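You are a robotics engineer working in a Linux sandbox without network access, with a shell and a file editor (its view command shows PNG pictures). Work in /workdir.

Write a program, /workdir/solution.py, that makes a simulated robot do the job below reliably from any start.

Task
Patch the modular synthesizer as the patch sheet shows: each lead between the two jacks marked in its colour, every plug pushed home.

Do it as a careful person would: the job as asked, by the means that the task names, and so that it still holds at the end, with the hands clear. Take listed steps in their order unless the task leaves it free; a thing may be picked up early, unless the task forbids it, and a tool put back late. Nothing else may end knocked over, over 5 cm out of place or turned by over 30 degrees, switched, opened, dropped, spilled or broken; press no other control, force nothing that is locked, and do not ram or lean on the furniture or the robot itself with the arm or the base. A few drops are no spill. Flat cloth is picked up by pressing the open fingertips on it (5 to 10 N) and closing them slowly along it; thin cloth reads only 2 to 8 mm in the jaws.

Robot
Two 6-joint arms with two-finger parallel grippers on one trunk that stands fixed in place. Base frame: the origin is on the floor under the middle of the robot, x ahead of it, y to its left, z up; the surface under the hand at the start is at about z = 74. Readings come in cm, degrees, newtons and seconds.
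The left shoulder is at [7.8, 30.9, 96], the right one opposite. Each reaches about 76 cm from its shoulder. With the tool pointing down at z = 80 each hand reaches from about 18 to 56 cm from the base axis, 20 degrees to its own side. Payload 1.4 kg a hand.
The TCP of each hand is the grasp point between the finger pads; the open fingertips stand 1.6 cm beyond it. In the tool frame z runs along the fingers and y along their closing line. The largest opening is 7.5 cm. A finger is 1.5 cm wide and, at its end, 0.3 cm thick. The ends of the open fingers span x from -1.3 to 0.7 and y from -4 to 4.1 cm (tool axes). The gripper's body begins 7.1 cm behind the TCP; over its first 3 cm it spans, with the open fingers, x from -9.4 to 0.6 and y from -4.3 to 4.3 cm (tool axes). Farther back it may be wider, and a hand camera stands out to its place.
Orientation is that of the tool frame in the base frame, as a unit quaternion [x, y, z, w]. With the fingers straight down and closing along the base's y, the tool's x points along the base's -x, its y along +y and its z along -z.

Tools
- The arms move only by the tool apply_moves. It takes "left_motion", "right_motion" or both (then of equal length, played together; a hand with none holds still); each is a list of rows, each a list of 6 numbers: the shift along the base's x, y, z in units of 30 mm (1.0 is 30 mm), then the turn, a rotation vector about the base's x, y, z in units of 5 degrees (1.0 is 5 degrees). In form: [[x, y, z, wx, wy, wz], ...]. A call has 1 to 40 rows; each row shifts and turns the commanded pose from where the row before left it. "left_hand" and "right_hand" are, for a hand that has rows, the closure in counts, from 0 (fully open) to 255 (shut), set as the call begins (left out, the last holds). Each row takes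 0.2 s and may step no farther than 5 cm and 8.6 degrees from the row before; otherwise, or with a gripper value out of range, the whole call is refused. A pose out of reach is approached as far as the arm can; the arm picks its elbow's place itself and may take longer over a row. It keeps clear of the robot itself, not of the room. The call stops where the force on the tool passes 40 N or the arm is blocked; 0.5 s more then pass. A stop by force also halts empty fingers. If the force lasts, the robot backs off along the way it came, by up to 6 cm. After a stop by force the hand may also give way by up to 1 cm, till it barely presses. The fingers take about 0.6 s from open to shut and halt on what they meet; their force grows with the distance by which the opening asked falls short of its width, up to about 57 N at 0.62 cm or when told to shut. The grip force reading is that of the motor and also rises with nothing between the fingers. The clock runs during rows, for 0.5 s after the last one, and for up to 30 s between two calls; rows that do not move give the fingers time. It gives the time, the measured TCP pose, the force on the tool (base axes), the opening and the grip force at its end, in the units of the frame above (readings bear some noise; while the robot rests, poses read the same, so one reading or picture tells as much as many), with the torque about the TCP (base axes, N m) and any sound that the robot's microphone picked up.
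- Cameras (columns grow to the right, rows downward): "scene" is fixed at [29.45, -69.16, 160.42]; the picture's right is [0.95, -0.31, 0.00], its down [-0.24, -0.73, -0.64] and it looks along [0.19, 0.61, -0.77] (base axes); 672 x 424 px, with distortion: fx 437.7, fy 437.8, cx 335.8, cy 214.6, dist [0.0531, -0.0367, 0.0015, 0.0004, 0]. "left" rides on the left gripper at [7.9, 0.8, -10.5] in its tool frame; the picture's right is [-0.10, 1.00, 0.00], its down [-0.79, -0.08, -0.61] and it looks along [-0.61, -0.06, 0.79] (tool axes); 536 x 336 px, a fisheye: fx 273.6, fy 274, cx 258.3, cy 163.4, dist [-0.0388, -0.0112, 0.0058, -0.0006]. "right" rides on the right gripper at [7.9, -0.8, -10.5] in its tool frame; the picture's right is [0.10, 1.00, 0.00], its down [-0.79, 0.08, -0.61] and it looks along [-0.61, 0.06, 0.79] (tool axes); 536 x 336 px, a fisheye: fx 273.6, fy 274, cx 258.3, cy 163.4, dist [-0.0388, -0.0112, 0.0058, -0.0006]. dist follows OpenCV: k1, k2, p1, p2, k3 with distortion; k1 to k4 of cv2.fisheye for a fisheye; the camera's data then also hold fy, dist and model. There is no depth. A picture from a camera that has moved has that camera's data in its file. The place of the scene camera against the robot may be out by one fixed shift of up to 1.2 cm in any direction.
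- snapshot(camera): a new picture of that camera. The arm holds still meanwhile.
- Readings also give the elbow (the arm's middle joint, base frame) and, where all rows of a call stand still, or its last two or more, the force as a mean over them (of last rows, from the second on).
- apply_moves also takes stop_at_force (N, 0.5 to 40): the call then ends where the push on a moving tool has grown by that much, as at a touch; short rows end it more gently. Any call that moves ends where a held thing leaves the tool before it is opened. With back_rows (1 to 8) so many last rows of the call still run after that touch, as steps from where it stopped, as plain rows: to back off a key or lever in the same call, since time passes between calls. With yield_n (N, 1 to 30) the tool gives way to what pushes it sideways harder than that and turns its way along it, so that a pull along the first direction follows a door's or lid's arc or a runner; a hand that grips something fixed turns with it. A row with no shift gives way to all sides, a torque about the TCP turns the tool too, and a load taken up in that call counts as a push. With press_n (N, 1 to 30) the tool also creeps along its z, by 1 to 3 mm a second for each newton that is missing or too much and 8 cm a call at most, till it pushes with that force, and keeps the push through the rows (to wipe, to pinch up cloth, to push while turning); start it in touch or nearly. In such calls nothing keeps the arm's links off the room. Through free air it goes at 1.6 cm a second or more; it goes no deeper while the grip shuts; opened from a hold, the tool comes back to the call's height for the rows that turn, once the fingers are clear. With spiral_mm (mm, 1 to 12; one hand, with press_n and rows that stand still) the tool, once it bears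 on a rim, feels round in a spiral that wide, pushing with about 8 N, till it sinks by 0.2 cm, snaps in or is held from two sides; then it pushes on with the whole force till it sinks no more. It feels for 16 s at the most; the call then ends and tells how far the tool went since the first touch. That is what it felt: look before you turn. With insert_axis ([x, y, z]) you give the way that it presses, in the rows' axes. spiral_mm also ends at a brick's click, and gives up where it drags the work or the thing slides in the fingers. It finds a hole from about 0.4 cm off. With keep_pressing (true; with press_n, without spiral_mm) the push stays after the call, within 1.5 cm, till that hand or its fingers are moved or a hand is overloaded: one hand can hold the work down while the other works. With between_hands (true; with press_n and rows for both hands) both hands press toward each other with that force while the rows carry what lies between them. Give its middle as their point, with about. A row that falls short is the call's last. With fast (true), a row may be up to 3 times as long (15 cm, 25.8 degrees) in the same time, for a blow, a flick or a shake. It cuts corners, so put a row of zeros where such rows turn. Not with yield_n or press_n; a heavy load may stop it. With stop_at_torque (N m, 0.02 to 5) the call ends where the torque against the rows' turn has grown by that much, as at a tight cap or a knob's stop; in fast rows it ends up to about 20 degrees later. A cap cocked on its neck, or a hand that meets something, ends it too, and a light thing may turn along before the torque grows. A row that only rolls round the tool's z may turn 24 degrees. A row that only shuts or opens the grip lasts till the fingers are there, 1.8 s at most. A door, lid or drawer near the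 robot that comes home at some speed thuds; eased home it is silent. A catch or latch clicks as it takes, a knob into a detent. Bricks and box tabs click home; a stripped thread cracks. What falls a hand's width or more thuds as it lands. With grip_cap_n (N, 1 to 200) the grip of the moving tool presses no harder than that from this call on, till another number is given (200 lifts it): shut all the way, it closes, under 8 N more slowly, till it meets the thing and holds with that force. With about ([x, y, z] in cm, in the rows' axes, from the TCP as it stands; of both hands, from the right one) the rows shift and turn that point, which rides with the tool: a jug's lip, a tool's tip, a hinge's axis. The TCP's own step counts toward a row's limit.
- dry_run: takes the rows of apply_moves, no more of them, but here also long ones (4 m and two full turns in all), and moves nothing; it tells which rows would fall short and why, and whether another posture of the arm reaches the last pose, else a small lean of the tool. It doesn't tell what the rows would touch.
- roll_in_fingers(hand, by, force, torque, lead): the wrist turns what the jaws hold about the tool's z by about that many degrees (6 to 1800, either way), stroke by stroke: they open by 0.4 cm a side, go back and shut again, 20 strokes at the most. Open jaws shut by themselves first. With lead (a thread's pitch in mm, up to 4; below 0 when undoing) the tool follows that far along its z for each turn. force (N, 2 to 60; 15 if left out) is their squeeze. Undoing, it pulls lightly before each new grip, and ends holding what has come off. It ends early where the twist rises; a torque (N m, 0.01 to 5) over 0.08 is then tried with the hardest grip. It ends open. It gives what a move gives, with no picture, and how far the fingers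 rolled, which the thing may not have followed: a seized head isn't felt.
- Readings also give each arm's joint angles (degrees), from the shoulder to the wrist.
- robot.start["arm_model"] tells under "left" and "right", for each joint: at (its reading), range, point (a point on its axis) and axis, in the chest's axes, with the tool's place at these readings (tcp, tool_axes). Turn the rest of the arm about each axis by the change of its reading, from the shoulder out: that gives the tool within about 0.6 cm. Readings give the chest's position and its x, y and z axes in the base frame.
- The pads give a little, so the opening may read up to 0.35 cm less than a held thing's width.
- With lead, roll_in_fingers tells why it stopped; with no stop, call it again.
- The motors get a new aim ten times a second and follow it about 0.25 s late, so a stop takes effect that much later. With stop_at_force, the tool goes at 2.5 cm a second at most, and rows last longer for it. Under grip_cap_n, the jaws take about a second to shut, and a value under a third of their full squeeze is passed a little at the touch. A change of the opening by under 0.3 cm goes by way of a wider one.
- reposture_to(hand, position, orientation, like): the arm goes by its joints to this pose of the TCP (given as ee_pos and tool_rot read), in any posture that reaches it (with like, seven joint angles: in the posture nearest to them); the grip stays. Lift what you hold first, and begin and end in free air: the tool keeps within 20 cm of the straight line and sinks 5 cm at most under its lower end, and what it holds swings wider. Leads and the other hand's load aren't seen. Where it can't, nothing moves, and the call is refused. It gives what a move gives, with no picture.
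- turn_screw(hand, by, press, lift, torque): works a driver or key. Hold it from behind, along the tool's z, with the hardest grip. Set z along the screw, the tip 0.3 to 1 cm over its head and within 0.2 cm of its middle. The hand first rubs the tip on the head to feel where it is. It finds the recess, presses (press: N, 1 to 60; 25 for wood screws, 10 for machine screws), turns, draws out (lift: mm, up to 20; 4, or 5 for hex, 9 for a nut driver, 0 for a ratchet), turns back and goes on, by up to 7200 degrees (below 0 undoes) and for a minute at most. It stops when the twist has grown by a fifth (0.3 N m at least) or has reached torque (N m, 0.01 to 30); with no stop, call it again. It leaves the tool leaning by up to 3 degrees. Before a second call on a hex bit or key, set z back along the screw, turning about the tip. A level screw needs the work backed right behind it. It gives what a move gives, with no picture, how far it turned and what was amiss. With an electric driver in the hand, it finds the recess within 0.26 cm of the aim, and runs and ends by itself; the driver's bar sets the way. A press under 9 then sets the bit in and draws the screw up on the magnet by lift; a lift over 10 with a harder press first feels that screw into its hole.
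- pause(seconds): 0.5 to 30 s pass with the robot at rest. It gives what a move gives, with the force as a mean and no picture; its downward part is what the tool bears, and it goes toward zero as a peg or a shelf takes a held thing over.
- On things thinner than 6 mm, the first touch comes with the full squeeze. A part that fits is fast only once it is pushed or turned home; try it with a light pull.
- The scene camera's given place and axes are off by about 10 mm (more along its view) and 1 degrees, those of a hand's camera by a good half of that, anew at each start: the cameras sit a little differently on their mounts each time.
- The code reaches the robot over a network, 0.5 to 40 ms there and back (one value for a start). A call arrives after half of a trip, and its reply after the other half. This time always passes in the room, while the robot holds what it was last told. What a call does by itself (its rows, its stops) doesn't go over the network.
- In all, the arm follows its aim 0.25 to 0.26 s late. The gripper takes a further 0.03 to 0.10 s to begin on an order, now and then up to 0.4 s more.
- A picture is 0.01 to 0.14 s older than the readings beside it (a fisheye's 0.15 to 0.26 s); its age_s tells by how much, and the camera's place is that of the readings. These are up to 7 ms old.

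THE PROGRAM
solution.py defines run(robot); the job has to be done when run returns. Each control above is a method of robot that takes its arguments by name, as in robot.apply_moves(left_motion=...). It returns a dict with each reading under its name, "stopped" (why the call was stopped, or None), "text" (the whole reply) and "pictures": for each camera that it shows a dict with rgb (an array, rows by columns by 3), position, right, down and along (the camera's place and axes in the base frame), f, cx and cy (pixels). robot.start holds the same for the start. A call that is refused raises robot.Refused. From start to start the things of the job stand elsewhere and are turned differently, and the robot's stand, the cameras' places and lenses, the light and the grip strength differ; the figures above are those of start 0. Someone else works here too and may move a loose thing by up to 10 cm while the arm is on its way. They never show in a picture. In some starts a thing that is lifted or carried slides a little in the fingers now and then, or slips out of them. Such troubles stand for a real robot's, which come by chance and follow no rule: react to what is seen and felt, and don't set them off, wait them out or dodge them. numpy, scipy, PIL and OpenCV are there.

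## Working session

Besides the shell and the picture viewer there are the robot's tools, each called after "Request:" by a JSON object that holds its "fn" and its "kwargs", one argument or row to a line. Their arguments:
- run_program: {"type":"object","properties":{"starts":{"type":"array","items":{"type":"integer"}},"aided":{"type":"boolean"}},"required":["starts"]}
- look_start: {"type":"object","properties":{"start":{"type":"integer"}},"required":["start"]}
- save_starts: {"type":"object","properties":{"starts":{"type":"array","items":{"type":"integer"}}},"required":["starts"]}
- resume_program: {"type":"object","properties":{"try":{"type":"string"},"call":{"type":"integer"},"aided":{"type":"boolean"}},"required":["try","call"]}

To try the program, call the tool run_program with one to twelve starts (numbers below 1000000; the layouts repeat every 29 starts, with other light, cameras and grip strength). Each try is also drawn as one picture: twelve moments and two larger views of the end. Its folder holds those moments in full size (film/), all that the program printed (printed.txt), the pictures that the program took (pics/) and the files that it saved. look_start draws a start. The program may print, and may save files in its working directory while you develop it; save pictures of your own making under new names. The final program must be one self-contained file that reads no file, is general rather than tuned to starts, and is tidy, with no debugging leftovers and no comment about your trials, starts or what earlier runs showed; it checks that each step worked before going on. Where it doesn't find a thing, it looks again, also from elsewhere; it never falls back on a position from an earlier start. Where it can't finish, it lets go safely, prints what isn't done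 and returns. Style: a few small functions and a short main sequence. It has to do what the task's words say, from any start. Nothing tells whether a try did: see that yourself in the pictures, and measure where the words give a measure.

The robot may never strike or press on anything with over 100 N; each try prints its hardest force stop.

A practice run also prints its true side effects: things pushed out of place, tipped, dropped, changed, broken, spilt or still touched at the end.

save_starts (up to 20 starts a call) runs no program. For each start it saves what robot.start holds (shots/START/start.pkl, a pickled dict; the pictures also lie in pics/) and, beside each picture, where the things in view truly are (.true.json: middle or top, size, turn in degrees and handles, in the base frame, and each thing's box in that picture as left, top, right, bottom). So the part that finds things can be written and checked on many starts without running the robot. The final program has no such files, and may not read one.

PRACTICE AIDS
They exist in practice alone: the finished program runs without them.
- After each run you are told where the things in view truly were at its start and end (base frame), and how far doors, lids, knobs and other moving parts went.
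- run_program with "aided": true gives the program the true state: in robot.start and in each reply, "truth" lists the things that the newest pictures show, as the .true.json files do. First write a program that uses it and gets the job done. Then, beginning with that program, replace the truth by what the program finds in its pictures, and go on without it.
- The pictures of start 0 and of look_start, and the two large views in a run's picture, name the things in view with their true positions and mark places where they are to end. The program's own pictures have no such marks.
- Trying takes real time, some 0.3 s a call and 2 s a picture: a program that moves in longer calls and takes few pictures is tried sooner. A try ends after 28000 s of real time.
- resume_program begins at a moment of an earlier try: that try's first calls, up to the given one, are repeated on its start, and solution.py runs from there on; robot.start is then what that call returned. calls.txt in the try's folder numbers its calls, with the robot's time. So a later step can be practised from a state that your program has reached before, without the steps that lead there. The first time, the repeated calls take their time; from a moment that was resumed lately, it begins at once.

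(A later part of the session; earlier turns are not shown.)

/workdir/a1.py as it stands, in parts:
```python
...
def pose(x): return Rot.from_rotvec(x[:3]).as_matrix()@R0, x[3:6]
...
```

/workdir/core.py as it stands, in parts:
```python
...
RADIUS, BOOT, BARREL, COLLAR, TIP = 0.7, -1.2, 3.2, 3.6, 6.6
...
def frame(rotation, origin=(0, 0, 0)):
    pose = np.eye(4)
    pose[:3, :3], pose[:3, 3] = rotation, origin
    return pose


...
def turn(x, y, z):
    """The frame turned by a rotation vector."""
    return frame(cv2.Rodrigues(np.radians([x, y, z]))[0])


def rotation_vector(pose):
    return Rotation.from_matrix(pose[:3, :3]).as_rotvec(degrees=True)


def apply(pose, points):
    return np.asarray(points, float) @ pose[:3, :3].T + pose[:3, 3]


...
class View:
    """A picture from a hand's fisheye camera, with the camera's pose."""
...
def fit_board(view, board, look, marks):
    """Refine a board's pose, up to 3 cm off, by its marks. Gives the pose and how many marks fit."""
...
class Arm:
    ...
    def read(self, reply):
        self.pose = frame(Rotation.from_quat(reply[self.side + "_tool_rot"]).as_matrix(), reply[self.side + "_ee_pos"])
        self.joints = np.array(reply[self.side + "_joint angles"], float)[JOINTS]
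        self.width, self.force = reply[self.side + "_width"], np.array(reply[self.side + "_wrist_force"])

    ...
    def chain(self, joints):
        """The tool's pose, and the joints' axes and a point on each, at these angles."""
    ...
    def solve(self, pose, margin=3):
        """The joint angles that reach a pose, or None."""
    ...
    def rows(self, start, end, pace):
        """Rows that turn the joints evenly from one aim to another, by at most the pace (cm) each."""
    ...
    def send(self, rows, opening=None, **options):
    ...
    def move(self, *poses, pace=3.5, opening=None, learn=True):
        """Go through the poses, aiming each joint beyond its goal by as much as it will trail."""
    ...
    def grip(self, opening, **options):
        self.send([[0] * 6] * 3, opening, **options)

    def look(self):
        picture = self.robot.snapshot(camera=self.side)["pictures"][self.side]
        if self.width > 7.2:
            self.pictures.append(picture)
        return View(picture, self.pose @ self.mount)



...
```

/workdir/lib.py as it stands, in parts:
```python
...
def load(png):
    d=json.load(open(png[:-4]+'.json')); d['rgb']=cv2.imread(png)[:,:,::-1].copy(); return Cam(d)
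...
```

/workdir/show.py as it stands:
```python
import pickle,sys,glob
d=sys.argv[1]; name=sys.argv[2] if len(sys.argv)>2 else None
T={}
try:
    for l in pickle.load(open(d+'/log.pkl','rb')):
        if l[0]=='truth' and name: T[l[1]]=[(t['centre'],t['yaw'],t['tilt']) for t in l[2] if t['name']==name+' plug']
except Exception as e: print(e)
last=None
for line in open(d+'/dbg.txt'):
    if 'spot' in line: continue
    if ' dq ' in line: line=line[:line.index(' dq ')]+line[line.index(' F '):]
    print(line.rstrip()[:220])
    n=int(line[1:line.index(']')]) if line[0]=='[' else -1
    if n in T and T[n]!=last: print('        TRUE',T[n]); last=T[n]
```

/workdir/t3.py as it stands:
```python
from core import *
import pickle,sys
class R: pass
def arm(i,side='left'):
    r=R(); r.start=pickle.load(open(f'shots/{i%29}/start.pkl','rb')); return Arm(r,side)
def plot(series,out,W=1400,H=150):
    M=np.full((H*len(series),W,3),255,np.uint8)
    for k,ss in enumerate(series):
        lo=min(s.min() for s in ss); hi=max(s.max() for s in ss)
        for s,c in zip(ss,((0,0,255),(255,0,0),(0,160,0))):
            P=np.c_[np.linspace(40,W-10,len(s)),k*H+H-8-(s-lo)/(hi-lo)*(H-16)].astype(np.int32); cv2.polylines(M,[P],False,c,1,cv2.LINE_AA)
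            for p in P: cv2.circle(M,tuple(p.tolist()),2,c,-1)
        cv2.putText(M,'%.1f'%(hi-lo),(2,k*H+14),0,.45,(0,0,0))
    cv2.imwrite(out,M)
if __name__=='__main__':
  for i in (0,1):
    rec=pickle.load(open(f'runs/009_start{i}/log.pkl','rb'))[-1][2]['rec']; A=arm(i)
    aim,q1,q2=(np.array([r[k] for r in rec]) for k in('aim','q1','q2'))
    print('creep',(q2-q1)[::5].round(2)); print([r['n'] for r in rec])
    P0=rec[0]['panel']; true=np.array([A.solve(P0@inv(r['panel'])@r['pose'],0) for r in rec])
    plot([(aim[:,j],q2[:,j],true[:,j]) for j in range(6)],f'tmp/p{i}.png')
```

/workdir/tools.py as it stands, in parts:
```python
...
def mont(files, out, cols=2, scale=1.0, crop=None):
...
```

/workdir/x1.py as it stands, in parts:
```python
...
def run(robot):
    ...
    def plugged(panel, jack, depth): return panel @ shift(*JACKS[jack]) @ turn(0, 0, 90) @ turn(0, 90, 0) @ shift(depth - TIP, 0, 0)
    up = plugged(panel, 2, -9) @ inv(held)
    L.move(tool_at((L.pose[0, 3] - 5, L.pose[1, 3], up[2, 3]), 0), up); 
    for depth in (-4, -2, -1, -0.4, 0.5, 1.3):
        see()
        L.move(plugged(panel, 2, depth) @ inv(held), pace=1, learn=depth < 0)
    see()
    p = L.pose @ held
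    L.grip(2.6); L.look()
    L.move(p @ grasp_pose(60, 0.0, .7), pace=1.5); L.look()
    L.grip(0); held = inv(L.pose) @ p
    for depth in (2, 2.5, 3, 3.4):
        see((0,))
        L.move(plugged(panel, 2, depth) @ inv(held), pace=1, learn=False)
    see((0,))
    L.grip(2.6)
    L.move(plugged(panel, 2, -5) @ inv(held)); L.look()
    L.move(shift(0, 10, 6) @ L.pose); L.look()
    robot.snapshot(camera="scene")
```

View /workdir/tmp/m.png

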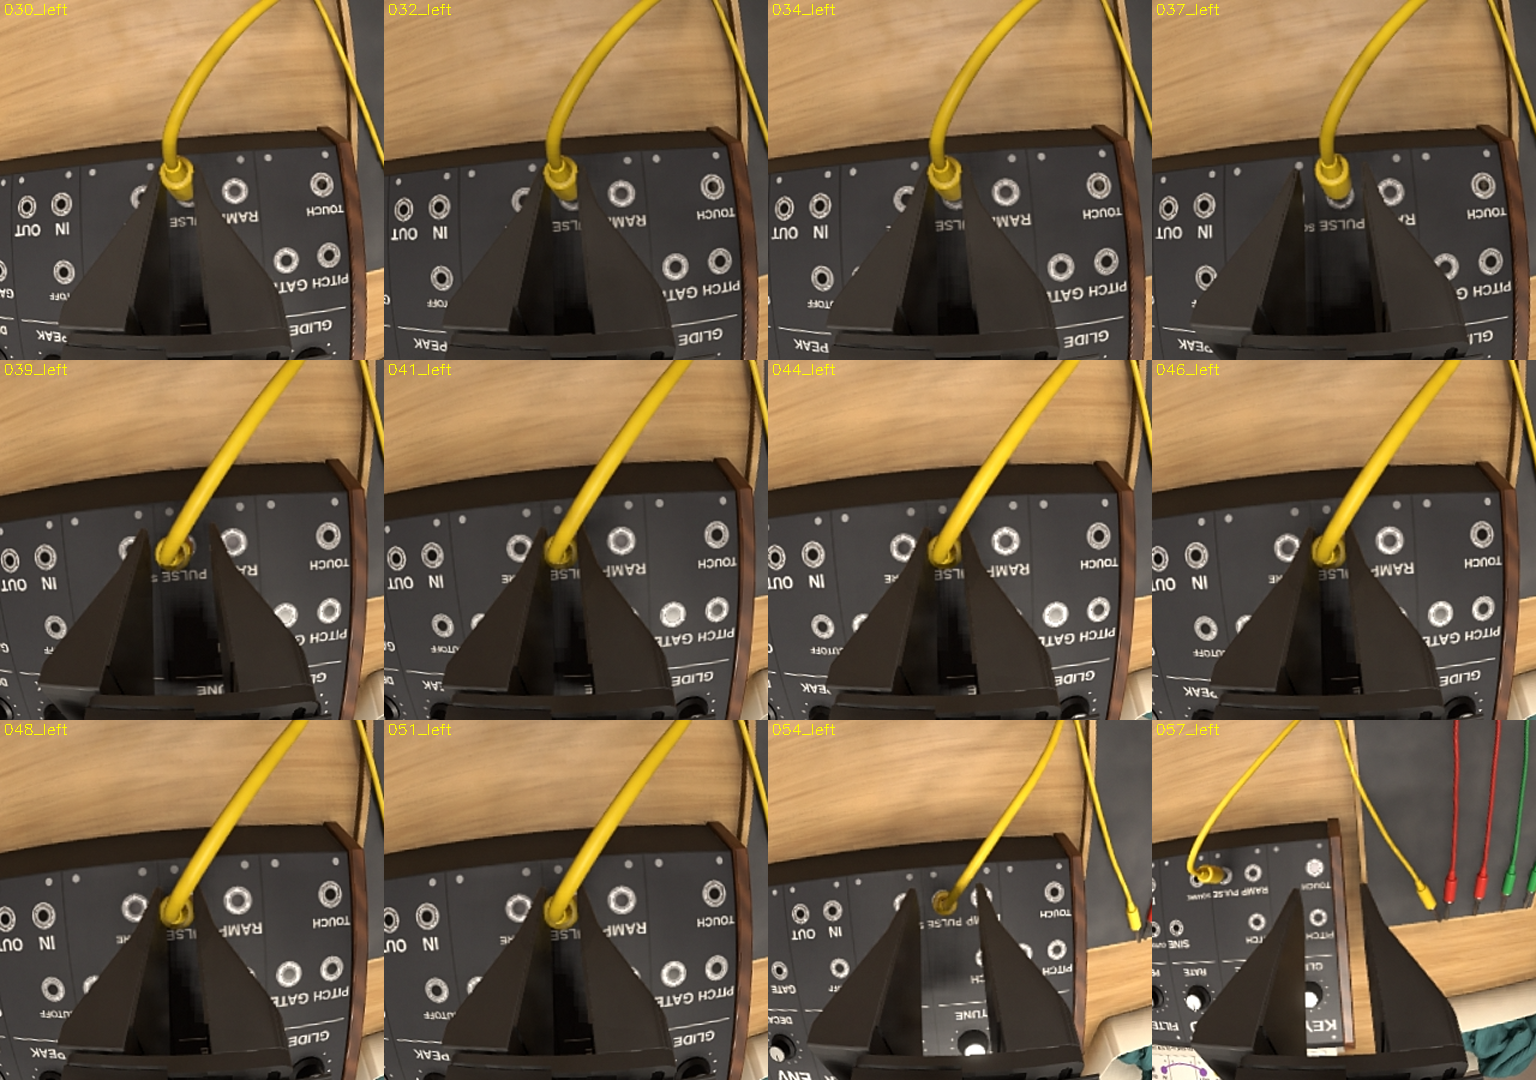

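```bash
cd /workdir; cat > t5.py <<'EOF'
from t3 import *
X=[];Y=[]
for d,i in [('006',0),('005',0)]+[('007',i) for i in (0,1,2,3,10,13)]:
    if d=='005': continue
    log=pickle.load(open(f'runs/{d}_start{i}/log.pkl','rb'))
    for l in log:
        if 'F' not in l: continue
        A=arm(i,l['side']); aim=A.solve(frame(l['cR'],l['cp']),0); q=A.solve(frame(l['R'],l['p']),0)
        if aim is None or q is None: continue
        T,ax,pt=A.chain(q); J=np.c_[np.cross(ax,(T[:3,3]-pt)/100),ax]
        X.append(aim-q); Y.append(-J@l['F'])
X=np.array(X);Y=np.array(Y); print(len(X))
for j in range(6):
    p=np.polyfit(X[:,j],Y[:,j],1); print(j,np.degrees(p[0]),p[1],np.std(Y[:,j]-np.polyval(p,X[:,j])),np.std(Y[:,j]))
print(arm(0).limits, arm(0).points, arm(0).home[:3,3])
EOF
python3 t5.py; python3 -c "
from tools import *
mont(['runs/011_start0/pics/057_left.png'],'tmp/m.png',1,6,(90,70,240,170))"
```

```text
30
0 24.529828695583735 -0.022648690891305907 0.18296747577854736 0.23335871769024058
1 -10.036470241015518 -0.19547682864843288 0.8028398833916095 0.8119908292165225
2 89.47895536843122 -0.4148441775251968 0.6604071943755594 1.6874174215526925
3 -39.95020583727856 -0.9388745955712664 0.8821142200615502 1.0279248456373962
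4 -4.122665005635672 0.010161630799693191 0.1665393894671864 0.1719577742485231
5 14.492982250243955 0.022263295795311944 0.08551999559292978 0.19492424512684567
[[-148.  173.]
 [ -88.  118.]
 [   2.  175.]
 [ -88.   88.]
 [   2.  178.]
 [-118.  118.]] [[  6.012     29.9976    91.93    ]
 [  7.812348  30.86688   96.02    ]
 [ 10.572884  32.205776 122.24    ]
 [ 33.037236  43.076792 125.91    ]
 [ 36.577924  44.795376 118.5     ]
 [ 33.017232  43.0668   114.98    ]] [ 28.587216  43.028572 101.89    ]
```

View /workdir/tmp/m.png

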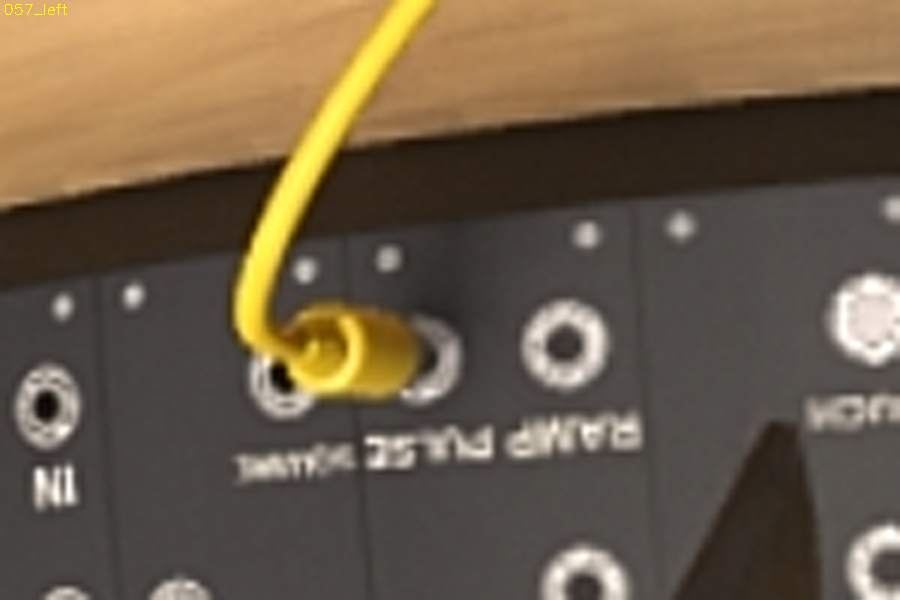

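```bash
cd /workdir; df -h . | tail -1; cat > src/dbg.py <<'EOF'


# ---- development logging and replay
import pickle as _pk, time as _tm, glob as _gl, os as _os, traceback as _tb
_LOG = []; _OUT = [None]; _N = [0]; _REC = []
REPLAY = eval(_os.environ.get('REPLAY', 'None'))
def dbg(*a, **keep):
    f = lambda x: np.array2string(np.asarray(x), precision=2, suppress_small=True, max_line_width=200) if isinstance(x, np.ndarray) else ('%.2f' % x if isinstance(x, (float, np.floating)) else str(x))
    print('[%d]' % _N[0], *map(f, a), file=_OUT[0], flush=True)
    if keep:
        _LOG.append((a[0], _N[0], {k: (dict(pose=v.pose, call=v.pic.get('call', 0), cam=v.pic.get('cam')) if isinstance(v, View) else v) for k, v in keep.items()}))
_vi = View.__init__
def _vinit(self, picture, *a, **k):
    _vi(self, picture, *a, **k); self.pic = picture
View.__init__ = _vinit
def _slim(r):
    return {**r, 'pictures': {c: {**p, 'rgb': cv2.imencode('.png', np.asarray(p['rgb'], np.uint8))[1]} for c, p in r['pictures'].items()}}
def _full(r):
    return {**r, 'pictures': {c: {**p, 'rgb': cv2.imdecode(p['rgb'], 1)} for c, p in r['pictures'].items()}}
def load_run(d):
    return _pk.load(open(d + '/log.pkl', 'rb')), _pk.load(open(d + '/rec.pkl', 'rb'))
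def view_of(rec, v):
    return View(_full(rec[v['call']][2])['pictures'][v['cam']], v['pose'])
class EndOfReplay(BaseException): pass
class _Rec:
    def __init__(s, r):
        s._r = r; s._old = _pk.load(open(REPLAY[0] + '/rec.pkl', 'rb'))[:REPLAY[1] + 1] if REPLAY else []
        s.start = _full(s._old[0][2]) if REPLAY else r.start; s.Refused = r.Refused if r else ValueError
        for c, p in s.start['pictures'].items(): p.update(call=0, cam=c)
        _REC.append(('start', {}, _slim(s.start))); s._warned = False
    def __getattr__(s, k):
        def call(**kw):
            _N[0] += 1
            if _N[0] < len(s._old):
                ok, okw, r = s._old[_N[0]]; r = _full(r)
                same = ok == k and okw.keys() == kw.keys() and all(np.shape(okw[x]) == np.shape(kw[x]) and (okw[x] == kw[x] or np.allclose(okw[x], kw[x], atol=.02)) for x in kw)
                if not same and not s._warned: dbg('  !! REPLAY DIVERGES', k, ok); s._warned = True
                if ok != k: raise EndOfReplay()
            elif s._r is None: raise EndOfReplay()
            else: r = getattr(s._r, k)(**kw)
            for c, p in r['pictures'].items(): p.update(call=_N[0], cam=c)
            _REC.append((k, kw, _slim(r)))
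            extra = [l for l in r['text'].split('\n') if not l.startswith(('left_', 'right_', 'clock', 'chest', 'left joints', 'right joints', 'taken'))]
            if extra or r.get('stopped'): dbg('  !!', k, r.get('stopped'), extra)
            if r.get('truth'): _LOG.append(('truth', _N[0], r['truth']))
            return r
        return call
if 'run' in globals():
    _run = run
    def run(robot):
        _OUT[0] = open('dbg.txt', 'w'); t = _tm.time()
        try: _run(_Rec(robot))
        finally:
            print('real time %.0f s, cpu %.0f s' % (_tm.time() - t, _tm.process_time())); _pk.dump(_LOG, open('log.pkl', 'wb')); _pk.dump(_REC, open('rec.pkl', 'wb'))
EOF
cat > build.py <<'EOF'
"""build.py [dev|final|extra.py] [run_dir call]"""
import glob,sys
src=''.join(open(f).read() for f in sorted(glob.glob('/workdir/src/[0-9]*.py')))
mode=sys.argv[1] if len(sys.argv)>1 else 'dev'
dbg=open('/workdir/src/dbg.py').read()
open('/workdir/core.py','w').write(src+dbg)
if len(sys.argv)>2: dbg=dbg.replace("REPLAY = eval(_os.environ.get('REPLAY', 'None'))","REPLAY = ('/workdir/%s', %s)"%(sys.argv[2],sys.argv[3]))
if mode=='final': open('/workdir/solution.py','w').write(''.join(l for l in src.splitlines(True) if not l.rstrip().endswith('#DBG')).rstrip()+'\n')
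elif mode=='dev': open('/workdir/solution.py','w').write(src+dbg)
else: open('/workdir/solution.py','w').write(src+open(mode).read()+dbg)
EOF
python3 - <<'EOF'
p='/workdir/x1.py'; s=open(p).read()
a=s.index('    for depth in (2, 2.5, 3, 3.4):'); b=s.index('    L.grip(2.6)\n    L.move(plugged(panel, 2, -5)')
s=s[:a]+'''    def see2():
        nonlocal panel
        v = L.look(); panel, n = fit_board(v, panel, look, marks)
        rel = inv(plugged(panel, 2, 0)) @ L.pose @ held
        dbg("push", n, "tip", apply(rel, (TIP, 0, 0)) - (TIP, 0, 0), "rear", rel[:3, 3], rotation_vector(rel), "F", L.force, L.pose[:3, 3], v=v, aim=L.aim, q=L.joints)
    see2()
    q0 = L.joints
    for force in (4, 8, 12, 16, 20, 24, 28):
        T, ax, pt = L.chain(q0)
        torque = np.cross(ax, (apply(T @ held, (3, 0, 0)) - pt) / 100) @ (-panel[:3, 2] * force)
        aim = q0 + np.degrees(torque / [80, 80, 80, 40, 15, 15])
        L.send(L.rows(L.aim, aim, 1) + [[0] * 6] * 2); L.aim = aim
        dbg("force", force, torque, aim - L.joints); see2()
    L.send(L.rows(L.aim, L.joints, 1) + [[0] * 6] * 2); L.aim = L.joints; see2()
'''+s[b:]
open(p,'w').write(s)
EOF
python3 build.py x1.py
```

```text
/dev/vda        252G  1.7G   80G   3% /
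```

Request:
{"fn": "run_program", "kwargs": {
  "starts": [0],
  "aided": true
}}

```text
start 0: the program ran to its end; ended at 60 s after 57 calls; force stops 0; side effects: none; picture: runs/012_start0/film.png
truly, at the start (base frame, cm): red patch lead middle [36.5, 34.0, 75.2]; red plug middle [51.1, 36.1, 75.6], turned -90.0 degrees; red plug middle [51.1, 31.9, 75.6], turned -90.0 degrees; blue patch lead middle [34.8, -25.9, 75.2]; blue plug middle [49.3, -23.3, 75.6], turned -88.0 degrees; blue plug middle [49.5, -27.5, 75.6], turned -88.0 degrees; yellow patch lead middle [36.5, 25.6, 75.2]; yellow plug middle [51.1, 27.7, 75.6], turned -90.0 degrees; green patch lead middle [36.5, 42.4, 75.2]; green plug middle [51.1, 44.5, 75.6], turned -90.0 degrees; green plug middle [51.1, 40.3, 75.6], turned -90.0 degrees; purple patch lead middle [35.5, -42.7, 75.2]; purple plug middle [50.0, -40.0, 75.6], turned -88.0 degrees; purple plug middle [50.1, -44.2, 75.6], turned -88.0 degrees; orange patch lead middle [35.1, -34.3, 75.2]; orange plug middle [49.6, -31.7, 75.6], turned -88.0 degrees
truly, at the end (base frame, cm): red patch lead middle [36.5, 34.0, 75.2]; red plug middle [51.1, 36.1, 75.6], turned -90.0 degrees; red plug middle [51.1, 32.0, 75.6], turned -88.0 degrees; blue patch lead middle [34.8, -25.9, 75.2]; blue plug middle [49.3, -23.3, 75.6], turned -88.0 degrees; blue plug middle [49.5, -27.5, 75.6], turned -88.0 degrees; yellow patch lead middle [30.8, 14.7, 78.7]; yellow plug middle [44.9, 25.5, 75.6], turned -64.0 degrees; yellow plug middle [40.3, 8.1, 81.7], turned -92.0 degrees; green patch lead middle [36.5, 42.4, 75.2]; green plug middle [51.1, 44.5, 75.6], turned -90.0 degrees; green plug middle [51.1, 40.3, 75.6],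 turned -90.0 degrees; purple patch lead middle [35.5, -42.7, 75.2]; purple plug middle [50.0, -40.0, 75.6], turned -88.0 degrees; purple plug middle [50.1, -44.2, 75.6], turned -88.0 degrees; orange patch lead middle [35.1, -34.3, 75.2]
real time 259 s, cpu 7 s
```

```bash
cd /workdir; d=$(ls -d runs/*_start0 | tail -1); python3 show.py $d yellow | tail -52; python3 -c "
from tools import *
mont(sorted(glob.glob('$d/pics/0*_left.png'))[-8:],'tmp/m.png',4,1.2,(100,0,420,300))"
```

```text
[11]   move left 4 [48.57 23.27 79.17] err [-0.03  0.16 -0.14] [-0.17  0.15 -0.13] F [0.2 1.4 3.1] w 3.61
[12] plug 0.86 [48.43 23.08 76.38] [-0.06  1.09  0.99] tool in plug [0.09 0.19 2.8 ]
[13]   move left 4 [48.13 23.13 77.36] err [-0.32  0.05 -0.03] [0.33 0.35 0.12] F [0.1 1.7 4.2] w 3.61
[15]   move left 5 [48.42 23.04 81.81] err [ 0.16 -0.03  0.35] [-0.21 -0.11 -0.09] F [-0.5  1.7 -3.2] w 1.28
        TRUE [([51.1, 27.8, 75.6], -93.0, 90), ([51.2, 23.4, 79.8], -90.0, 90)]
[16]   move left 18 [34.1   8.02 93.24] err [ 0.16 -0.1  -0.28] [-0.2  -0.04 -0.4 ] F [ 7.6 -5.2  1. ] w 1.28
        TRUE [([44.8, 25.7, 75.6], -63.0, 90), ([35.1, 8.4, 90.2], -94.0, 39)]
[17] held 0.74 1.28 [-0.09  0.    1.34] [43.19 -0.05] panel 24 tip [-8.16 -0.03  0.81] [-0.45 -3.29 -0.4 ]
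        TRUE [([44.8, 25.7, 75.6], -62.0, 90), ([35.1, 8.4, 90.2], -94.0, 39)]
[18]   move left 8 [36.05  8.15 89.58] err [-0.25  0.24 -0.03] [ 0.45  0.28 -0.22] F [-9.2  5.1 -1.3] w 1.28
        TRUE [([44.9, 25.6, 75.6], -63.0, 90), ([36.8, 8.5, 86.6], -94.0, 36)]
[19] held 0.74 1.28 [-0.15  0.01  1.35] [43.32 -0.34] panel 24 tip [-4.19  0.14 -0.11] [0.2  0.41 0.04]
[20]   move left 6 [37.83  7.73 87.71] err [ 0.43 -0.23 -0.16] [-0.35 -1.09 -0.33] F [-9.2  4.  -1.6] w 1.28
        TRUE [([44.9, 25.6, 75.6], -63.0, 90), ([38.6, 8.0, 84.8], -94.0, 37)]
[21] held 0.77 1.28 [-0.18  0.01  1.38] [42.86 -0.47] panel 25 tip [-1.6  -0.29  0.44] [-0.15 -1.46 -0.74]
[22]   move left 5 [38.01  8.   87.01] err [-0.    0.07 -0.04] [0.11 0.05 0.06] F [-10.5   4.2  -0.9] w 1.28
        TRUE [([44.9, 25.6, 75.6], -63.0, 90), ([38.8, 8.3, 84.1], -94.0, 36)]
[23] held 0.77 1.28 [-0.2   0.02  1.39] [42.54 -0.5 ] panel 25 tip [-0.91  0.07  0.03] [-0.04 -0.27  0.04]
[24]   move left 4 [38.32  7.82 86.54] err [ 0.01 -0.1  -0.06] [0.   0.08 0.06] F [-10.    5.1  -1.6] w 1.28
        TRUE [([44.9, 25.6, 75.6], -63.0, 90), ([39.1, 8.2, 83.6], -94.0, 35)]
[25] held 0.77 1.28 [-0.19  0.01  1.39] [42.63 -0.47] panel 24 tip [-0.33 -0.03  0.03] [-0.03  0.09  0.21]
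[26]   move left 4 [38.77  7.91 86.  ] err [-0.02  0.06  0.14] [-0.04  0.2   0.4 ] F [-6.2  3.1  0.7] w 1.28
        TRUE [([44.9, 25.6, 75.6], -63.0, 90), ([39.5, 8.2, 83.1], -94.0, 35)]
[27] held 0.74 1.28 [-0.18  0.01  1.38] [42.7  -0.46] panel 24 tip [0.28 0.06 0.  ] [-0.41  0.46  0.08]
[28]   move left 5 [39.14  7.85 85.3 ] err [-0.19  0.02  0.13] [-0.42  0.36  0.06] F [-11.4   4.7   0.5] w 1.28
        TRUE [([44.9, 25.6, 75.6], -64.0, 90), ([39.9, 8.1, 82.4], -94.0, 35)]
[29] held 0.74 1.28 [-0.2   0.01  1.39] [42.76 -0.55] panel 24 tip [ 1.1  -0.07 -0.05] [-0.41  0.28 -0.4 ]
[32]   move left 10 [38.67  7.72 84.73] err [-0.04 -0.15 -0.01] [-0.17  0.23  0.55] F [ 7.6 -4.  -1.4] w 2.67
        TRUE [([44.9, 25.6, 75.6], -64.0, 90), ([39.8, 8.1, 82.3], -93.0, 37)]
[35] push 27 tip [ 1.25  0.35 -0.4 ] rear [ 1.25  0.35 -0.31] [ 0.25  0.86 -0.05] F [ 7.1 -3.9  0.4] [38.64  7.63 84.73]
        TRUE [([44.9, 25.5, 75.6], -64.0, 90), ([39.8, 8.2, 82.3], -92.0, 37)]
[36] force 4 [-0.5   0.93 -0.01 -0.59  0.25 -0.01] [-0.16  0.56 -0.11 -0.74  0.96 -0.02]
[37] push 27 tip [ 1.25  0.33 -0.4 ] rear [ 1.25  0.34 -0.31] [ 0.25  0.83 -0.07] F [-0.6 -0.9  1.6] [38.72  7.77 84.62]
[38] force 8 [-1.01  1.86 -0.02 -1.17  0.51 -0.01] [-0.42  1.13 -0.11 -1.48  1.83 -0.05]
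[39] push 27 tip [ 1.25  0.33 -0.4 ] rear [ 1.25  0.34 -0.31] [ 0.25  0.83 -0.08] F [-2.   0.2  3.6] [38.79  7.83 84.62]
[40] force 12 [-1.52  2.79 -0.02 -1.75  0.76 -0.02] [-0.69  1.7  -0.11 -2.21  2.72 -0.08]
[41] push 27 tip [ 1.3   0.32 -0.41] rear [ 1.3   0.33 -0.31] [ 0.25  0.81 -0.07] F [-7.7  2.2  3.4] [38.82  7.85 84.53]
[42] force 16 [-2.03  3.72 -0.02 -2.33  1.02 -0.03] [-1.06  2.06 -0.01 -2.94  3.71 -0.11]
        TRUE [([44.9, 25.5, 75.6], -64.0, 90), ([39.9, 8.1, 82.1], -92.0, 37)]
[43] push 27 tip [ 1.45  0.32 -0.4 ] rear [ 1.45  0.32 -0.32] [ 0.23  0.76 -0.04] F [-9.5  2.6  4. ] [38.92  7.92 84.39]
[44] force 20 [-2.55  4.64 -0.03 -2.92  1.28 -0.04] [-1.23  2.23 -0.02 -2.98  4.6  -0.14]
        TRUE [([44.9, 25.5, 75.6], -64.0, 90), ([40.2, 8.1, 81.8], -92.0, 37)]
[45] push 28 tip [ 1.88  0.31 -0.39] rear [ 1.88  0.32 -0.32] [ 0.05  0.59 -0.05] F [-7.6  0.8  5.3] [39.19  7.88 84.  ]
[46] force 24 [-3.06  5.58 -0.02 -3.49  1.54 -0.04] [-1.49  2.7  -0.02 -3.6   5.58 -0.17]
        TRUE [([44.9, 25.5, 75.6], -64.0, 90), ([40.2, 8.1, 81.7], -92.0, 37)]
[47] push 27 tip [ 1.98  0.31 -0.39] rear [ 1.98  0.31 -0.33] [ 0.02  0.53 -0.03] F [-11.1   0.6   6.9] [39.25  7.91 83.89]
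[48] force 28 [-3.58  6.52 -0.01 -4.06  1.8  -0.05] [-1.87  3.37  0.09 -4.52  6.48 -0.2 ]
[49] push 27 tip [ 1.99  0.31 -0.39] rear [ 1.99  0.31 -0.33] [ 0.02  0.56 -0.02] F [-12.9   0.8   8.8] [39.28  7.94 83.86]
[51] push 27 tip [ 1.99  0.3  -0.39] rear [ 1.99  0.31 -0.32] [ 0.01  0.64 -0.04] F [-0.2  0.6  0.9] [39.12  7.67 84.05]
[53]   move left 6 [35.29  7.8  89.94] err [0.18 0.26 0.14] [ 0.2  -0.4   0.22] F [ 5.9 -2.2  0.2] w 2.58
        TRUE [([44.9, 25.5, 75.6], -64.0, 90), ([40.3, 8.1, 81.7], -92.0, 36)]
[55]   move left 7 [35.54 18.07 95.82] err [ 0.25  0.27 -0.12] [-0.07 -0.58  0.8 ] F [ 5.8 -2.3  1.5] w 2.58
```

```bash
cd /workdir; cat > t5.py <<'EOF'
from t3 import *
log,rec=load_run('runs/012_start0'); A=arm(0)
np.set_printoptions(precision=2,suppress=True,linewidth=200)
for l in log:
    if l[0]=='push':
        r=rec[l[1]-1][2]; F=np.r_[r['left_wrist_force'],r['left_moment']]; q=l[2]['q']
        T,ax,pt=A.chain(q); J=np.c_[np.cross(ax,(T[:3,3]-pt)/100),ax]
        print(l[1],l[2]['aim']-q,-J@F,F)
print(rec[48][2]['text'])
EOF
python3 t5.py
python3 - <<'EOF'
p='/workdir/x1.py'; s=open(p).read()
s=s.replace('''    L.send(L.rows(L.aim, L.joints, 1) + [[0] * 6] * 2); L.aim = L.joints; see2()
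''','''    L.send(L.rows(L.aim, L.joints, 1) + [[0] * 6] * 2); L.aim = L.joints; see2()
    for force in (10, 15, 20, 25, 30):
        L.send([[0] * 6] * 8, press_n=force, insert_axis=list(-panel[:3, 2])); see2()
''')
open(p,'w').write(s)
EOF
python3 build.py x1.py runs/012_start0 51
```

```text
35 [ 0.21 -1.52  0.68 -0.4   0.81  0.47] [ 0.3   1.01  2.69  1.92 -0.1  -0.13] [ 7.1  -3.9   0.4   0.03  0.04 -0.02]
37 [-0.16  0.56 -0.11 -0.74  0.96 -0.02] [-0.49  0.58  0.33 -0.05  0.2   0.02] [-0.6  -0.9   1.6   0.02  0.01 -0.06]
39 [-0.42  1.13 -0.11 -1.48  1.83 -0.05] [-0.39  1.07  0.13 -0.57  0.22  0.02] [-2.    0.2   3.6   0.02  0.08 -0.01]
41 [-0.69  1.7  -0.11 -2.21  2.72 -0.08] [-1.02  0.33 -1.84 -1.99  0.53  0.11] [-7.7   2.2   3.4  -0.05  0.11 -0.04]
43 [-1.06  2.06 -0.01 -2.94  3.71 -0.11] [-1.31  0.43 -2.21 -2.34  0.65  0.14] [-9.5   2.6   4.   -0.1   0.04 -0.06]
45 [-1.23  2.23 -0.02 -2.98  4.6  -0.14] [-1.45  1.07 -1.22 -1.86  0.83  0.04] [-7.6   0.8   5.3  -0.11  0.2  -0.03]
47 [-1.49  2.7  -0.02 -3.6   5.58 -0.17] [-2.31  1.42 -1.73 -2.48  1.09  0.06] [-11.1    0.6    6.9   -0.07   0.06  -0.06]
49 [-1.87  3.37  0.09 -4.52  6.48 -0.2 ] [-2.73  1.96 -1.84 -2.9   1.26  0.15] [-12.9    0.8    8.8   -0.09   0.06  -0.15]
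51 [0. 0. 0. 0. 0. 0.] [ 0.16  0.22 -0.02 -0.19 -0.05  0.02] [-0.2   0.6   0.9   0.03  0.05  0.01]
clock: 52.5
left_ee_pos: [39.28, 7.94, 83.86]
left_tool_rot: [0.02, 0.998, 0.001, 0.06]
left_wrist_force: [-12.9, 0.8, 8.8]
left_mean force: [-11.82, 0.75, 8.74]
left_moment: [-0.09, 0.06, -0.15]
left_width: 1.27
left_gripper_force: 57.0
left_joint angles: [31.9, 36.4, 0.0, 88.1, 49.6, 93.5, 29.4]
left_elbow: [20.85, 20.74, 117.03]
right_ee_pos: [23.56, -48.87, 101.99]
right_tool_rot: [0.005, 1.0, -0.007, 0.002]
right_wrist_force: [0.5, -0.2, 0.4]
right_mean force: [-0.02, 0.17, 0.29]
right_moment: [-0.02, 0.0, -0.01]
right_width: 7.51
right_gripper_force: 0.2
right_joint angles: [-40.5, 3.7, 0.0, 91.7, 83.9, 90.5, -39.9]
right_elbow: [8.71, -32.6, 122.39]
left joints allow a turn about the tool's z of: [150.0, -90.0]
chest position: [-0.02, -0.01, 96.02]
chest axes: [[1.0, 0.0, 0.0003], [0.0, 1.0, 0.0001], [-0.0003, -0.0001, 1.0]]
```

Request:
{"fn": "resume_program", "kwargs": {
  "try": "runs/012_start0",
  "call": 51,
  "aided": true
}}

```text
start 0: the program crashed; ended at 74 s after 12 calls; force stops 1, the hardest at 40 N; side effects: sy osc knob is still touched; picture: runs/013_start0/film.png
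truly, at the start (base frame, cm): red patch lead middle [36.5, 34.0, 75.2]; red plug middle [51.1, 36.1, 75.6], turned -90.0 degrees; red plug middle [51.1, 31.9, 75.6], turned -90.0 degrees; blue patch lead middle [34.8, -25.9, 75.2]; blue plug middle [49.3, -23.3, 75.6], turned -88.0 degrees; blue plug middle [49.5, -27.5, 75.6], turned -88.0 degrees; yellow patch lead middle [36.5, 25.6, 75.2]; yellow plug middle [51.1, 27.7, 75.6], turned -90.0 degrees; green patch lead middle [36.5, 42.4, 75.2]; green plug middle [51.1, 44.5, 75.6], turned -90.0 degrees; green plug middle [51.1, 40.3, 75.6], turned -90.0 degrees; purple patch lead middle [35.5, -42.7, 75.2]; purple plug middle [50.0, -40.0, 75.6], turned -88.0 degrees; purple plug middle [50.1, -44.2, 75.6], turned -88.0 degrees; orange patch lead middle [35.1, -34.3, 75.2]; orange plug middle [49.6, -31.7, 75.6], turned -88.0 degrees
truly, at the end (base frame, cm): red patch lead middle [36.5, 34.0, 75.2]; red plug middle [51.1, 36.1, 75.6], turned -90.0 degrees; red plug middle [51.1, 32.0, 75.6], turned -89.0 degrees; blue patch lead middle [34.8, -25.9, 75.2]; blue plug middle [49.3, -23.3, 75.6], turned -88.0 degrees; blue plug middle [49.5, -27.5, 75.6], turned -88.0 degrees; yellow patch lead middle [31.1, 14.5, 78.5]; yellow plug middle [44.9, 25.4, 75.6], turned -64.0 degrees; yellow plug middle [41.0, 8.0, 80.8], turned -91.0 degrees; green patch lead middle [36.5, 42.4, 75.2]; green plug middle [51.1, 44.5, 75.6], turned -90.0 degrees; green plug middle [51.1, 40.3, 75.6], turned -90.0 degrees; purple patch lead middle [35.5, -42.7, 75.2]; purple plug middle [50.0, -40.0, 75.6], turned -88.0 degrees; purple plug middle [50.1, -44.2, 75.6], turned -88.0 degrees; orange patch lead middle [35.1, -34.3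, 75.2]
real time 84 s, cpu 8 s
Traceback (most recent call last):
  File "solution.py", line 575, in run
    try: _run(_Rec(robot))
         ~~~~^^^^^^^^^^^^^
  File "solution.py", line 521, in run
    L.move(plugged(panel, 2, -5) @ inv(held)); L.look()
    ~~~~~~^^^^^^^^^^^^^^^^^^^^^^^^^^^^^^^^^^^
  File "solution.py", line 443, in move
    self.send(rows[first:first + 40], opening)
    ~~~~~~~~~^^^^^^^^^^^^^^^^^^^^^^^^^^^^^^^^^
  File "solution.py", line 428, in send
    raise Trouble(f"the {self.side} arm was held up")
<run_path>.Trouble: the left arm was held up
```

```bash
cd /workdir; d=$(ls -d runs/*_start0 | tail -1); echo $d; python3 show.py $d yellow | tail -22;  head -8 runs/012_start0/calls.txt | cut -c1-150
```

```text
runs/013_start0
[43] push 27 tip [ 1.45  0.32 -0.4 ] rear [ 1.45  0.32 -0.32] [ 0.23  0.76 -0.04] F [-9.5  2.6  4. ] [38.92  7.92 84.39]
[44] force 20 [-2.55  4.64 -0.03 -2.92  1.28 -0.04] [-1.23  2.23 -0.02 -2.98  4.6  -0.14]
        TRUE [([44.9, 25.5, 75.6], -64.0, 90), ([40.2, 8.1, 81.8], -92.0, 37)]
[45] push 28 tip [ 1.88  0.31 -0.39] rear [ 1.88  0.32 -0.32] [ 0.05  0.59 -0.05] F [-7.6  0.8  5.3] [39.19  7.88 84.  ]
[46] force 24 [-3.06  5.58 -0.02 -3.49  1.54 -0.04] [-1.49  2.7  -0.02 -3.6   5.58 -0.17]
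        TRUE [([44.9, 25.5, 75.6], -64.0, 90), ([40.2, 8.1, 81.7], -92.0, 37)]
[47] push 27 tip [ 1.98  0.31 -0.39] rear [ 1.98  0.31 -0.33] [ 0.02  0.53 -0.03] F [-11.1   0.6   6.9] [39.25  7.91 83.89]
[48] force 28 [-3.58  6.52 -0.01 -4.06  1.8  -0.05] [-1.87  3.37  0.09 -4.52  6.48 -0.2 ]
[49] push 27 tip [ 1.99  0.31 -0.39] rear [ 1.99  0.31 -0.33] [ 0.02  0.56 -0.02] F [-12.9   0.8   8.8] [39.28  7.94 83.86]
[51] push 27 tip [ 1.99  0.3  -0.39] rear [ 1.99  0.31 -0.32] [ 0.01  0.64 -0.04] F [-0.2  0.6  0.9] [39.12  7.67 84.05]
[53] push 27 tip [ 2.15  0.29 -0.41] rear [ 2.15  0.27 -0.17] [0.39 2.06 0.16] F [-10.8   3.4   9. ] [39.44  7.75 83.81]
        TRUE [([44.9, 25.5, 75.6], -64.0, 90), ([40.4, 8.1, 81.6], -92.0, 36)]
[54]   !! apply_moves None ['heard: snap']
        TRUE [([44.9, 25.4, 75.6], -64.0, 90), ([41.1, 8.0, 80.7], -92.0, 34)]
[55] push 26 tip [ 3.25  0.29 -0.44] rear [ 3.26  0.28 -0.06] [0.33 3.32 0.08] F [-11.3   3.6  12.2] [40.22  7.7  82.89]
[57] push 25 tip [ 3.22  0.28 -0.58] rear [3.25 0.28 0.07] [ 0.76  5.68 -0.08] F [-12.7   3.4  18. ] [40.37  7.73 82.8 ]
        TRUE [([44.9, 25.4, 75.6], -64.0, 90), ([41.1, 8.0, 80.8], -92.0, 33)]
[59] push 25 tip [ 3.2   0.27 -0.78] rear [3.26 0.28 0.11] [ 0.84  7.68 -0.12] F [-21.7   5.6  21.9] [40.45  7.74 82.68]
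[61] push 25 tip [ 3.17  0.32 -0.79] rear [3.24 0.19 0.12] [0.48 7.9  1.14] F [-28.2   6.6  22.9] [40.49  7.69 82.66]
        TRUE [([44.9, 25.4, 75.6], -64.0, 90), ([41.1, 8.0, 80.8], -91.0, 33)]
[63]   !! apply_moves stopped in row 2 (left hand): the force on the tool passed its limit at 40 N (the readings are from after the stop); the commanded pose is now the measured one ['stops so far: 1, the hardest at 40 N
        TRUE [([44.9, 25.4, 75.6], -64.0, 90), ([41.0, 8.0, 80.8], -91.0, 35)]
1 3.4 s apply_moves
2 3.4 s snapshot
3 6.8 s apply_moves
4 6.8 s snapshot
5 11.5 s apply_moves
6 11.5 s snapshot
7 13.9 s apply_moves
8 13.9 s snapshot
```

```bash
cd /workdir
cat > t5.py <<'EOF'
from t3 import *
log,rec=load_run('runs/012_start0'); A=arm(0)
np.set_printoptions(precision=2,suppress=True,linewidth=200)
cmd=A.chain(A.aim)[0]; X=[];Y=[];Z=[]
for n,(k,kw,r) in enumerate(rec):
    if k!='apply_moves': continue
    for row in kw['left_motion']:
        cmd=frame(turn(*np.array(row[3:])*5)[:3,:3]@cmd[:3,:3],cmd[:3,3]+3*np.array(row[:3]))
    A.read(r); aim=A.solve(cmd,0); q=A.joints
    F=np.r_[r.get('left_mean force',r['left_wrist_force']),r['left_moment']]
    T,ax,pt=A.chain(q); J=np.c_[np.cross(ax,(T[:3,3]-pt)/100),ax]
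    print(n,aim-q,-J@F,F)
    if 16<=n<=55: X.append(np.r_[aim-q,1]); Y.append(F); Z.append(-J@F)
X,Y,Z=map(np.array,(X,Y,Z))
for W in (Y,Z):
    B=np.linalg.lstsq(X,W,rcond=None)[0]; print(B.T*[57.3 if W is Z else 1]); print((X@B-W).std(0))
print(J)
EOF
python3 t5.py
```

```text
1 [-0.34  0.59 -0.9  -0.74  0.66  0.37] [ 0.04 -0.87 -2.39 -1.65 -0.06  0.22] [-4.93  4.13 -4.34  0.02  0.09 -0.04]
3 [-0.37  0.95  0.6  -0.46 -0.81 -0.92] [ 0.03  0.7   0.61 -0.06 -0.11 -0.09] [ 0.26 -0.08  2.68  0.06  0.1   0.09]
5 [-0.09  0.36  0.76 -0.93  0.77  0.6 ] [ 0.19 -0.09 -0.8  -0.74 -0.04  0.09] [-2.78  0.79  0.41 -0.06  0.05 -0.07]
7 [ 0.28  0.82  1.28 -1.23  0.8   0.76] [ 0.28  1.25  0.98  0.23 -0.1   0.1 ] [ 0.73  0.72  3.05  0.    0.1  -0.07]
9 [ 0.18 -1.58  1.02 -1.18  0.38  0.35] [ 0.16 -0.39  1.39  0.74  0.04  0.07] [ 6.09 -0.35 -2.96  0.02  0.1  -0.1 ]
11 [ 0.47  0.63  0.98 -1.07  0.78  0.54] [ 0.42  1.47  1.15  0.48 -0.16  0.13] [ 0.76  1.13  3.66  0.01  0.12 -0.11]
13 [ 0.34  1.01  0.59 -1.47  0.42  0.6 ] [ 0.63  1.51  1.04  0.46 -0.23  0.16] [ 0.57  1.7   3.88 -0.01  0.11 -0.13]
14 [ 0.24  1.01  0.59 -1.07  0.42  0.5 ] [ 0.41  1.4   1.02  0.44 -0.2   0.12] [ 0.63  1.01  3.52  0.04  0.11 -0.06]
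15 [ 0.31 -1.18 -0.46  0.26  0.57  0.51] [ 0.44 -1.87 -1.68 -0.73 -0.1   0.12] [-0.76  1.38 -4.4   0.   -0.08 -0.09]
16 [ 0.33 -1.52  0.57  0.84 -0.67  0.98] [ 0.34  0.69  2.58  2.17 -0.05 -0.1 ] [ 8.04 -4.77  1.13  0.01 -0.07 -0.09]
18 [-0.42  1.32 -1.06  0.71 -0.95 -0.72] [-0.56 -1.26 -2.73 -1.94 -0.11  0.12] [-8.45  4.23 -2.04  0.08 -0.12  0.02]
20 [-0.53  1.29 -0.87 -0.44  0.4  -0.53] [-0.69 -1.29 -2.98 -2.33  0.21  0.09] [-9.5   4.23 -1.12 -0.05  0.06  0.08]
22 [-0.45  1.36 -1.02  0.68  0.38 -0.48] [-0.52 -1.44 -3.09 -2.32  0.08  0.12] [-9.82  4.86 -1.43 -0.07 -0.03  0.08]
24 [-0.56  1.07 -0.65  0.54 -0.8  -0.54] [-0.82 -1.47 -3.19 -2.48  0.08  0.11] [-10.64   4.59  -1.17   0.03  -0.08   0.06]
26 [-0.42  1.11 -0.46 -0.88  0.55 -0.66] [-0.88 -1.06 -2.74 -2.35  0.22  0.1 ] [-9.6   3.67 -0.02  0.01  0.04  0.04]
28 [-0.45  1.44 -1.14 -0.38  0.92 -0.44] [-0.83 -1.38 -3.29 -2.72  0.16  0.13] [-11.29   4.86  -0.3   -0.03  -0.04   0.06]
30 [-0.35  1.14 -0.74 -0.48  0.42 -0.44] [-0.83 -1.45 -3.29 -2.73  0.22  0.15] [-11.05   4.68  -0.33  -0.04   0.06   0.04]
32 [ 0.31 -1.72  0.79 -0.71  0.71  0.37] [ 0.46  0.7   2.55  1.96 -0.1  -0.07] [ 7.52 -3.5  -0.48 -0.05  0.09 -0.07]
34 [ 0.21 -1.52  0.69 -0.41  0.81  0.47] [ 0.23  0.93  2.86  2.12 -0.07 -0.16] [ 7.68 -4.51 -0.05  0.03  0.04 -0.02]
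36 [-0.16  0.56 -0.1  -0.75  0.96 -0.02] [-0.16  0.64  0.55  0.12  0.06  0.04] [ 0.42 -0.59  1.56  0.02  0.01 -0.06]
38 [-0.42  1.12 -0.1  -1.49  1.83 -0.05] [-0.37  0.75 -0.05 -0.55  0.21  0.02] [-1.97  0.23  2.76  0.02  0.08 -0.01]
40 [-0.69  1.69 -0.1  -2.22  2.72 -0.08] [-0.99  0.27 -1.8  -1.91  0.51  0.11] [-7.4   2.1   3.15 -0.05  0.11 -0.04]
42 [-1.06  2.06 -0.   -2.95  3.71 -0.11] [-1.42  0.88 -1.94 -2.36  0.71  0.13] [-9.66  2.38  5.22 -0.1   0.04 -0.06]
44 [-1.23  2.22 -0.01 -2.99  4.6  -0.14] [-1.53  1.02 -1.46 -2.06  0.86  0.05] [-8.38  1.08  5.41 -0.11  0.2  -0.03]
46 [-1.49  2.69 -0.01 -3.61  5.58 -0.17] [-1.93  1.63 -1.37 -2.26  0.93  0.07] [-9.82  0.91  7.15 -0.07  0.06 -0.06]
48 [-1.87  3.37  0.1  -4.53  6.48 -0.2 ] [-2.51  2.05 -1.54 -2.67  1.17  0.15] [-11.82   0.75   8.74  -0.09   0.06  -0.15]
50 [-0.3   0.09  0.11 -0.21  0.4  -0.  ] [-0.28  0.4   0.01 -0.27  0.14 -0.02] [-1.04 -0.16  1.47  0.03  0.05  0.01]
52 [-0.2   0.09  0.11 -0.21  0.4  -0.  ] [-0.13 -0.12 -0.41 -0.31  0.13  0.02] [-1.24  0.48  0.07 -0.08  0.04 -0.01]
53 [ 0.23 -1.4   1.03  0.18  0.72  0.5 ] [ 0.23  0.78  2.39  1.79  0.01 -0.08] [ 6.18 -3.65  0.86 -0.11  0.02 -0.08]
55 [-0.36 -1.14  0.54  0.86 -0.59 -0.79] [-0.19  0.67  2.19  1.58  0.09 -0.22] [ 5.55 -3.2   2.01  0.05 -0.08  0.09]
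[[ 1.75 -2.75  4.59  0.95  0.82  0.58 -0.97]
 [ 2.05  1.74 -2.17 -0.3  -0.41 -1.33  0.45]
 [-3.04  0.67  2.72  0.05  0.21  0.88 -0.18]
 [-0.1  -0.03 -0.01 -0.05 -0.06  0.01 -0.01]
 [ 0.18  0.01  0.01 -0.05  0.02 -0.06  0.02]
 [-0.03 -0.05 -0.08  0.01  0.01 -0.09 -0.01]]
[1.68 0.79 0.67 0.04 0.04 0.03]
[[ 69.4    1.25  11.41   7.08   3.03  -5.56  -2.26]
 [-35.17  -0.02  74.11   2.09  10.34  19.69 -12.38]
 [ -8.75 -55.75  93.1   18.79  24.66  11.65 -14.15]
 [  5.73 -46.57  60.87  19.32  15.31  11.59 -12.03]
 [-25.53   0.66   3.5   -2.13   1.7    4.53  -0.75]
 [  6.76   6.15  -1.32  -1.42  -1.37   1.89   1.48]]
[0.13 0.33 0.56 0.41 0.06 0.03]
[[-0.12 -0.3  -0.    0.    0.   -1.  ]
 [-0.    0.   -0.3   0.36  0.93  0.  ]
 [-0.24  0.09 -0.24  0.36  0.93 -0.  ]
 [-0.23  0.09  0.01  0.36  0.93 -0.  ]
 [ 0.06  0.16 -0.01  0.93 -0.35  0.14]
 [-0.   -0.04 -0.   -0.14  0.    0.99]]
```

```bash
cd /workdir; cp x1.py x3.py; python3 - <<'EOF'
p='/workdir/x3.py'; s=open(p).read()
a=s.index('    L.send(L.rows(L.aim, L.joints, 1)')
s=s[:a]+'''    base = q0 + (L.aim - q0) * .6
    for j in range(6):
        for sg in (-1, 1):
            aim = base.copy(); aim[j] += sg * (1, 1, 1, 2, 2.5, 2.5)[j]
            L.send(L.rows(L.aim, aim, 1) + [[0] * 6] * 4); L.aim = aim
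            dbg("id", j, aim - L.joints, L.force, aim=aim, q=L.joints)
    for force in (28, 34, 40, 46, 52):
        T, ax, pt = L.chain(q0)
        torque = np.cross(ax, (apply(T @ held, (3, 0, 0)) - pt) / 100) @ (-panel[:3, 2] * force)
        aim = q0 + np.degrees(torque / [80, 80, 80, 25, 12, 15])
        L.send(L.rows(L.aim, aim, 1) + [[0] * 6] * 2); L.aim = aim
        dbg("force", force, torque, aim - L.joints); see2()
    aim = L.joints; L.send(L.rows(L.aim, aim, 1) + [[0] * 6] * 2); L.aim = aim; see2()
'''
open(p,'w').write(s)
EOF
python3 build.py x3.py runs/012_start0 49
```

```text
(no output)
```

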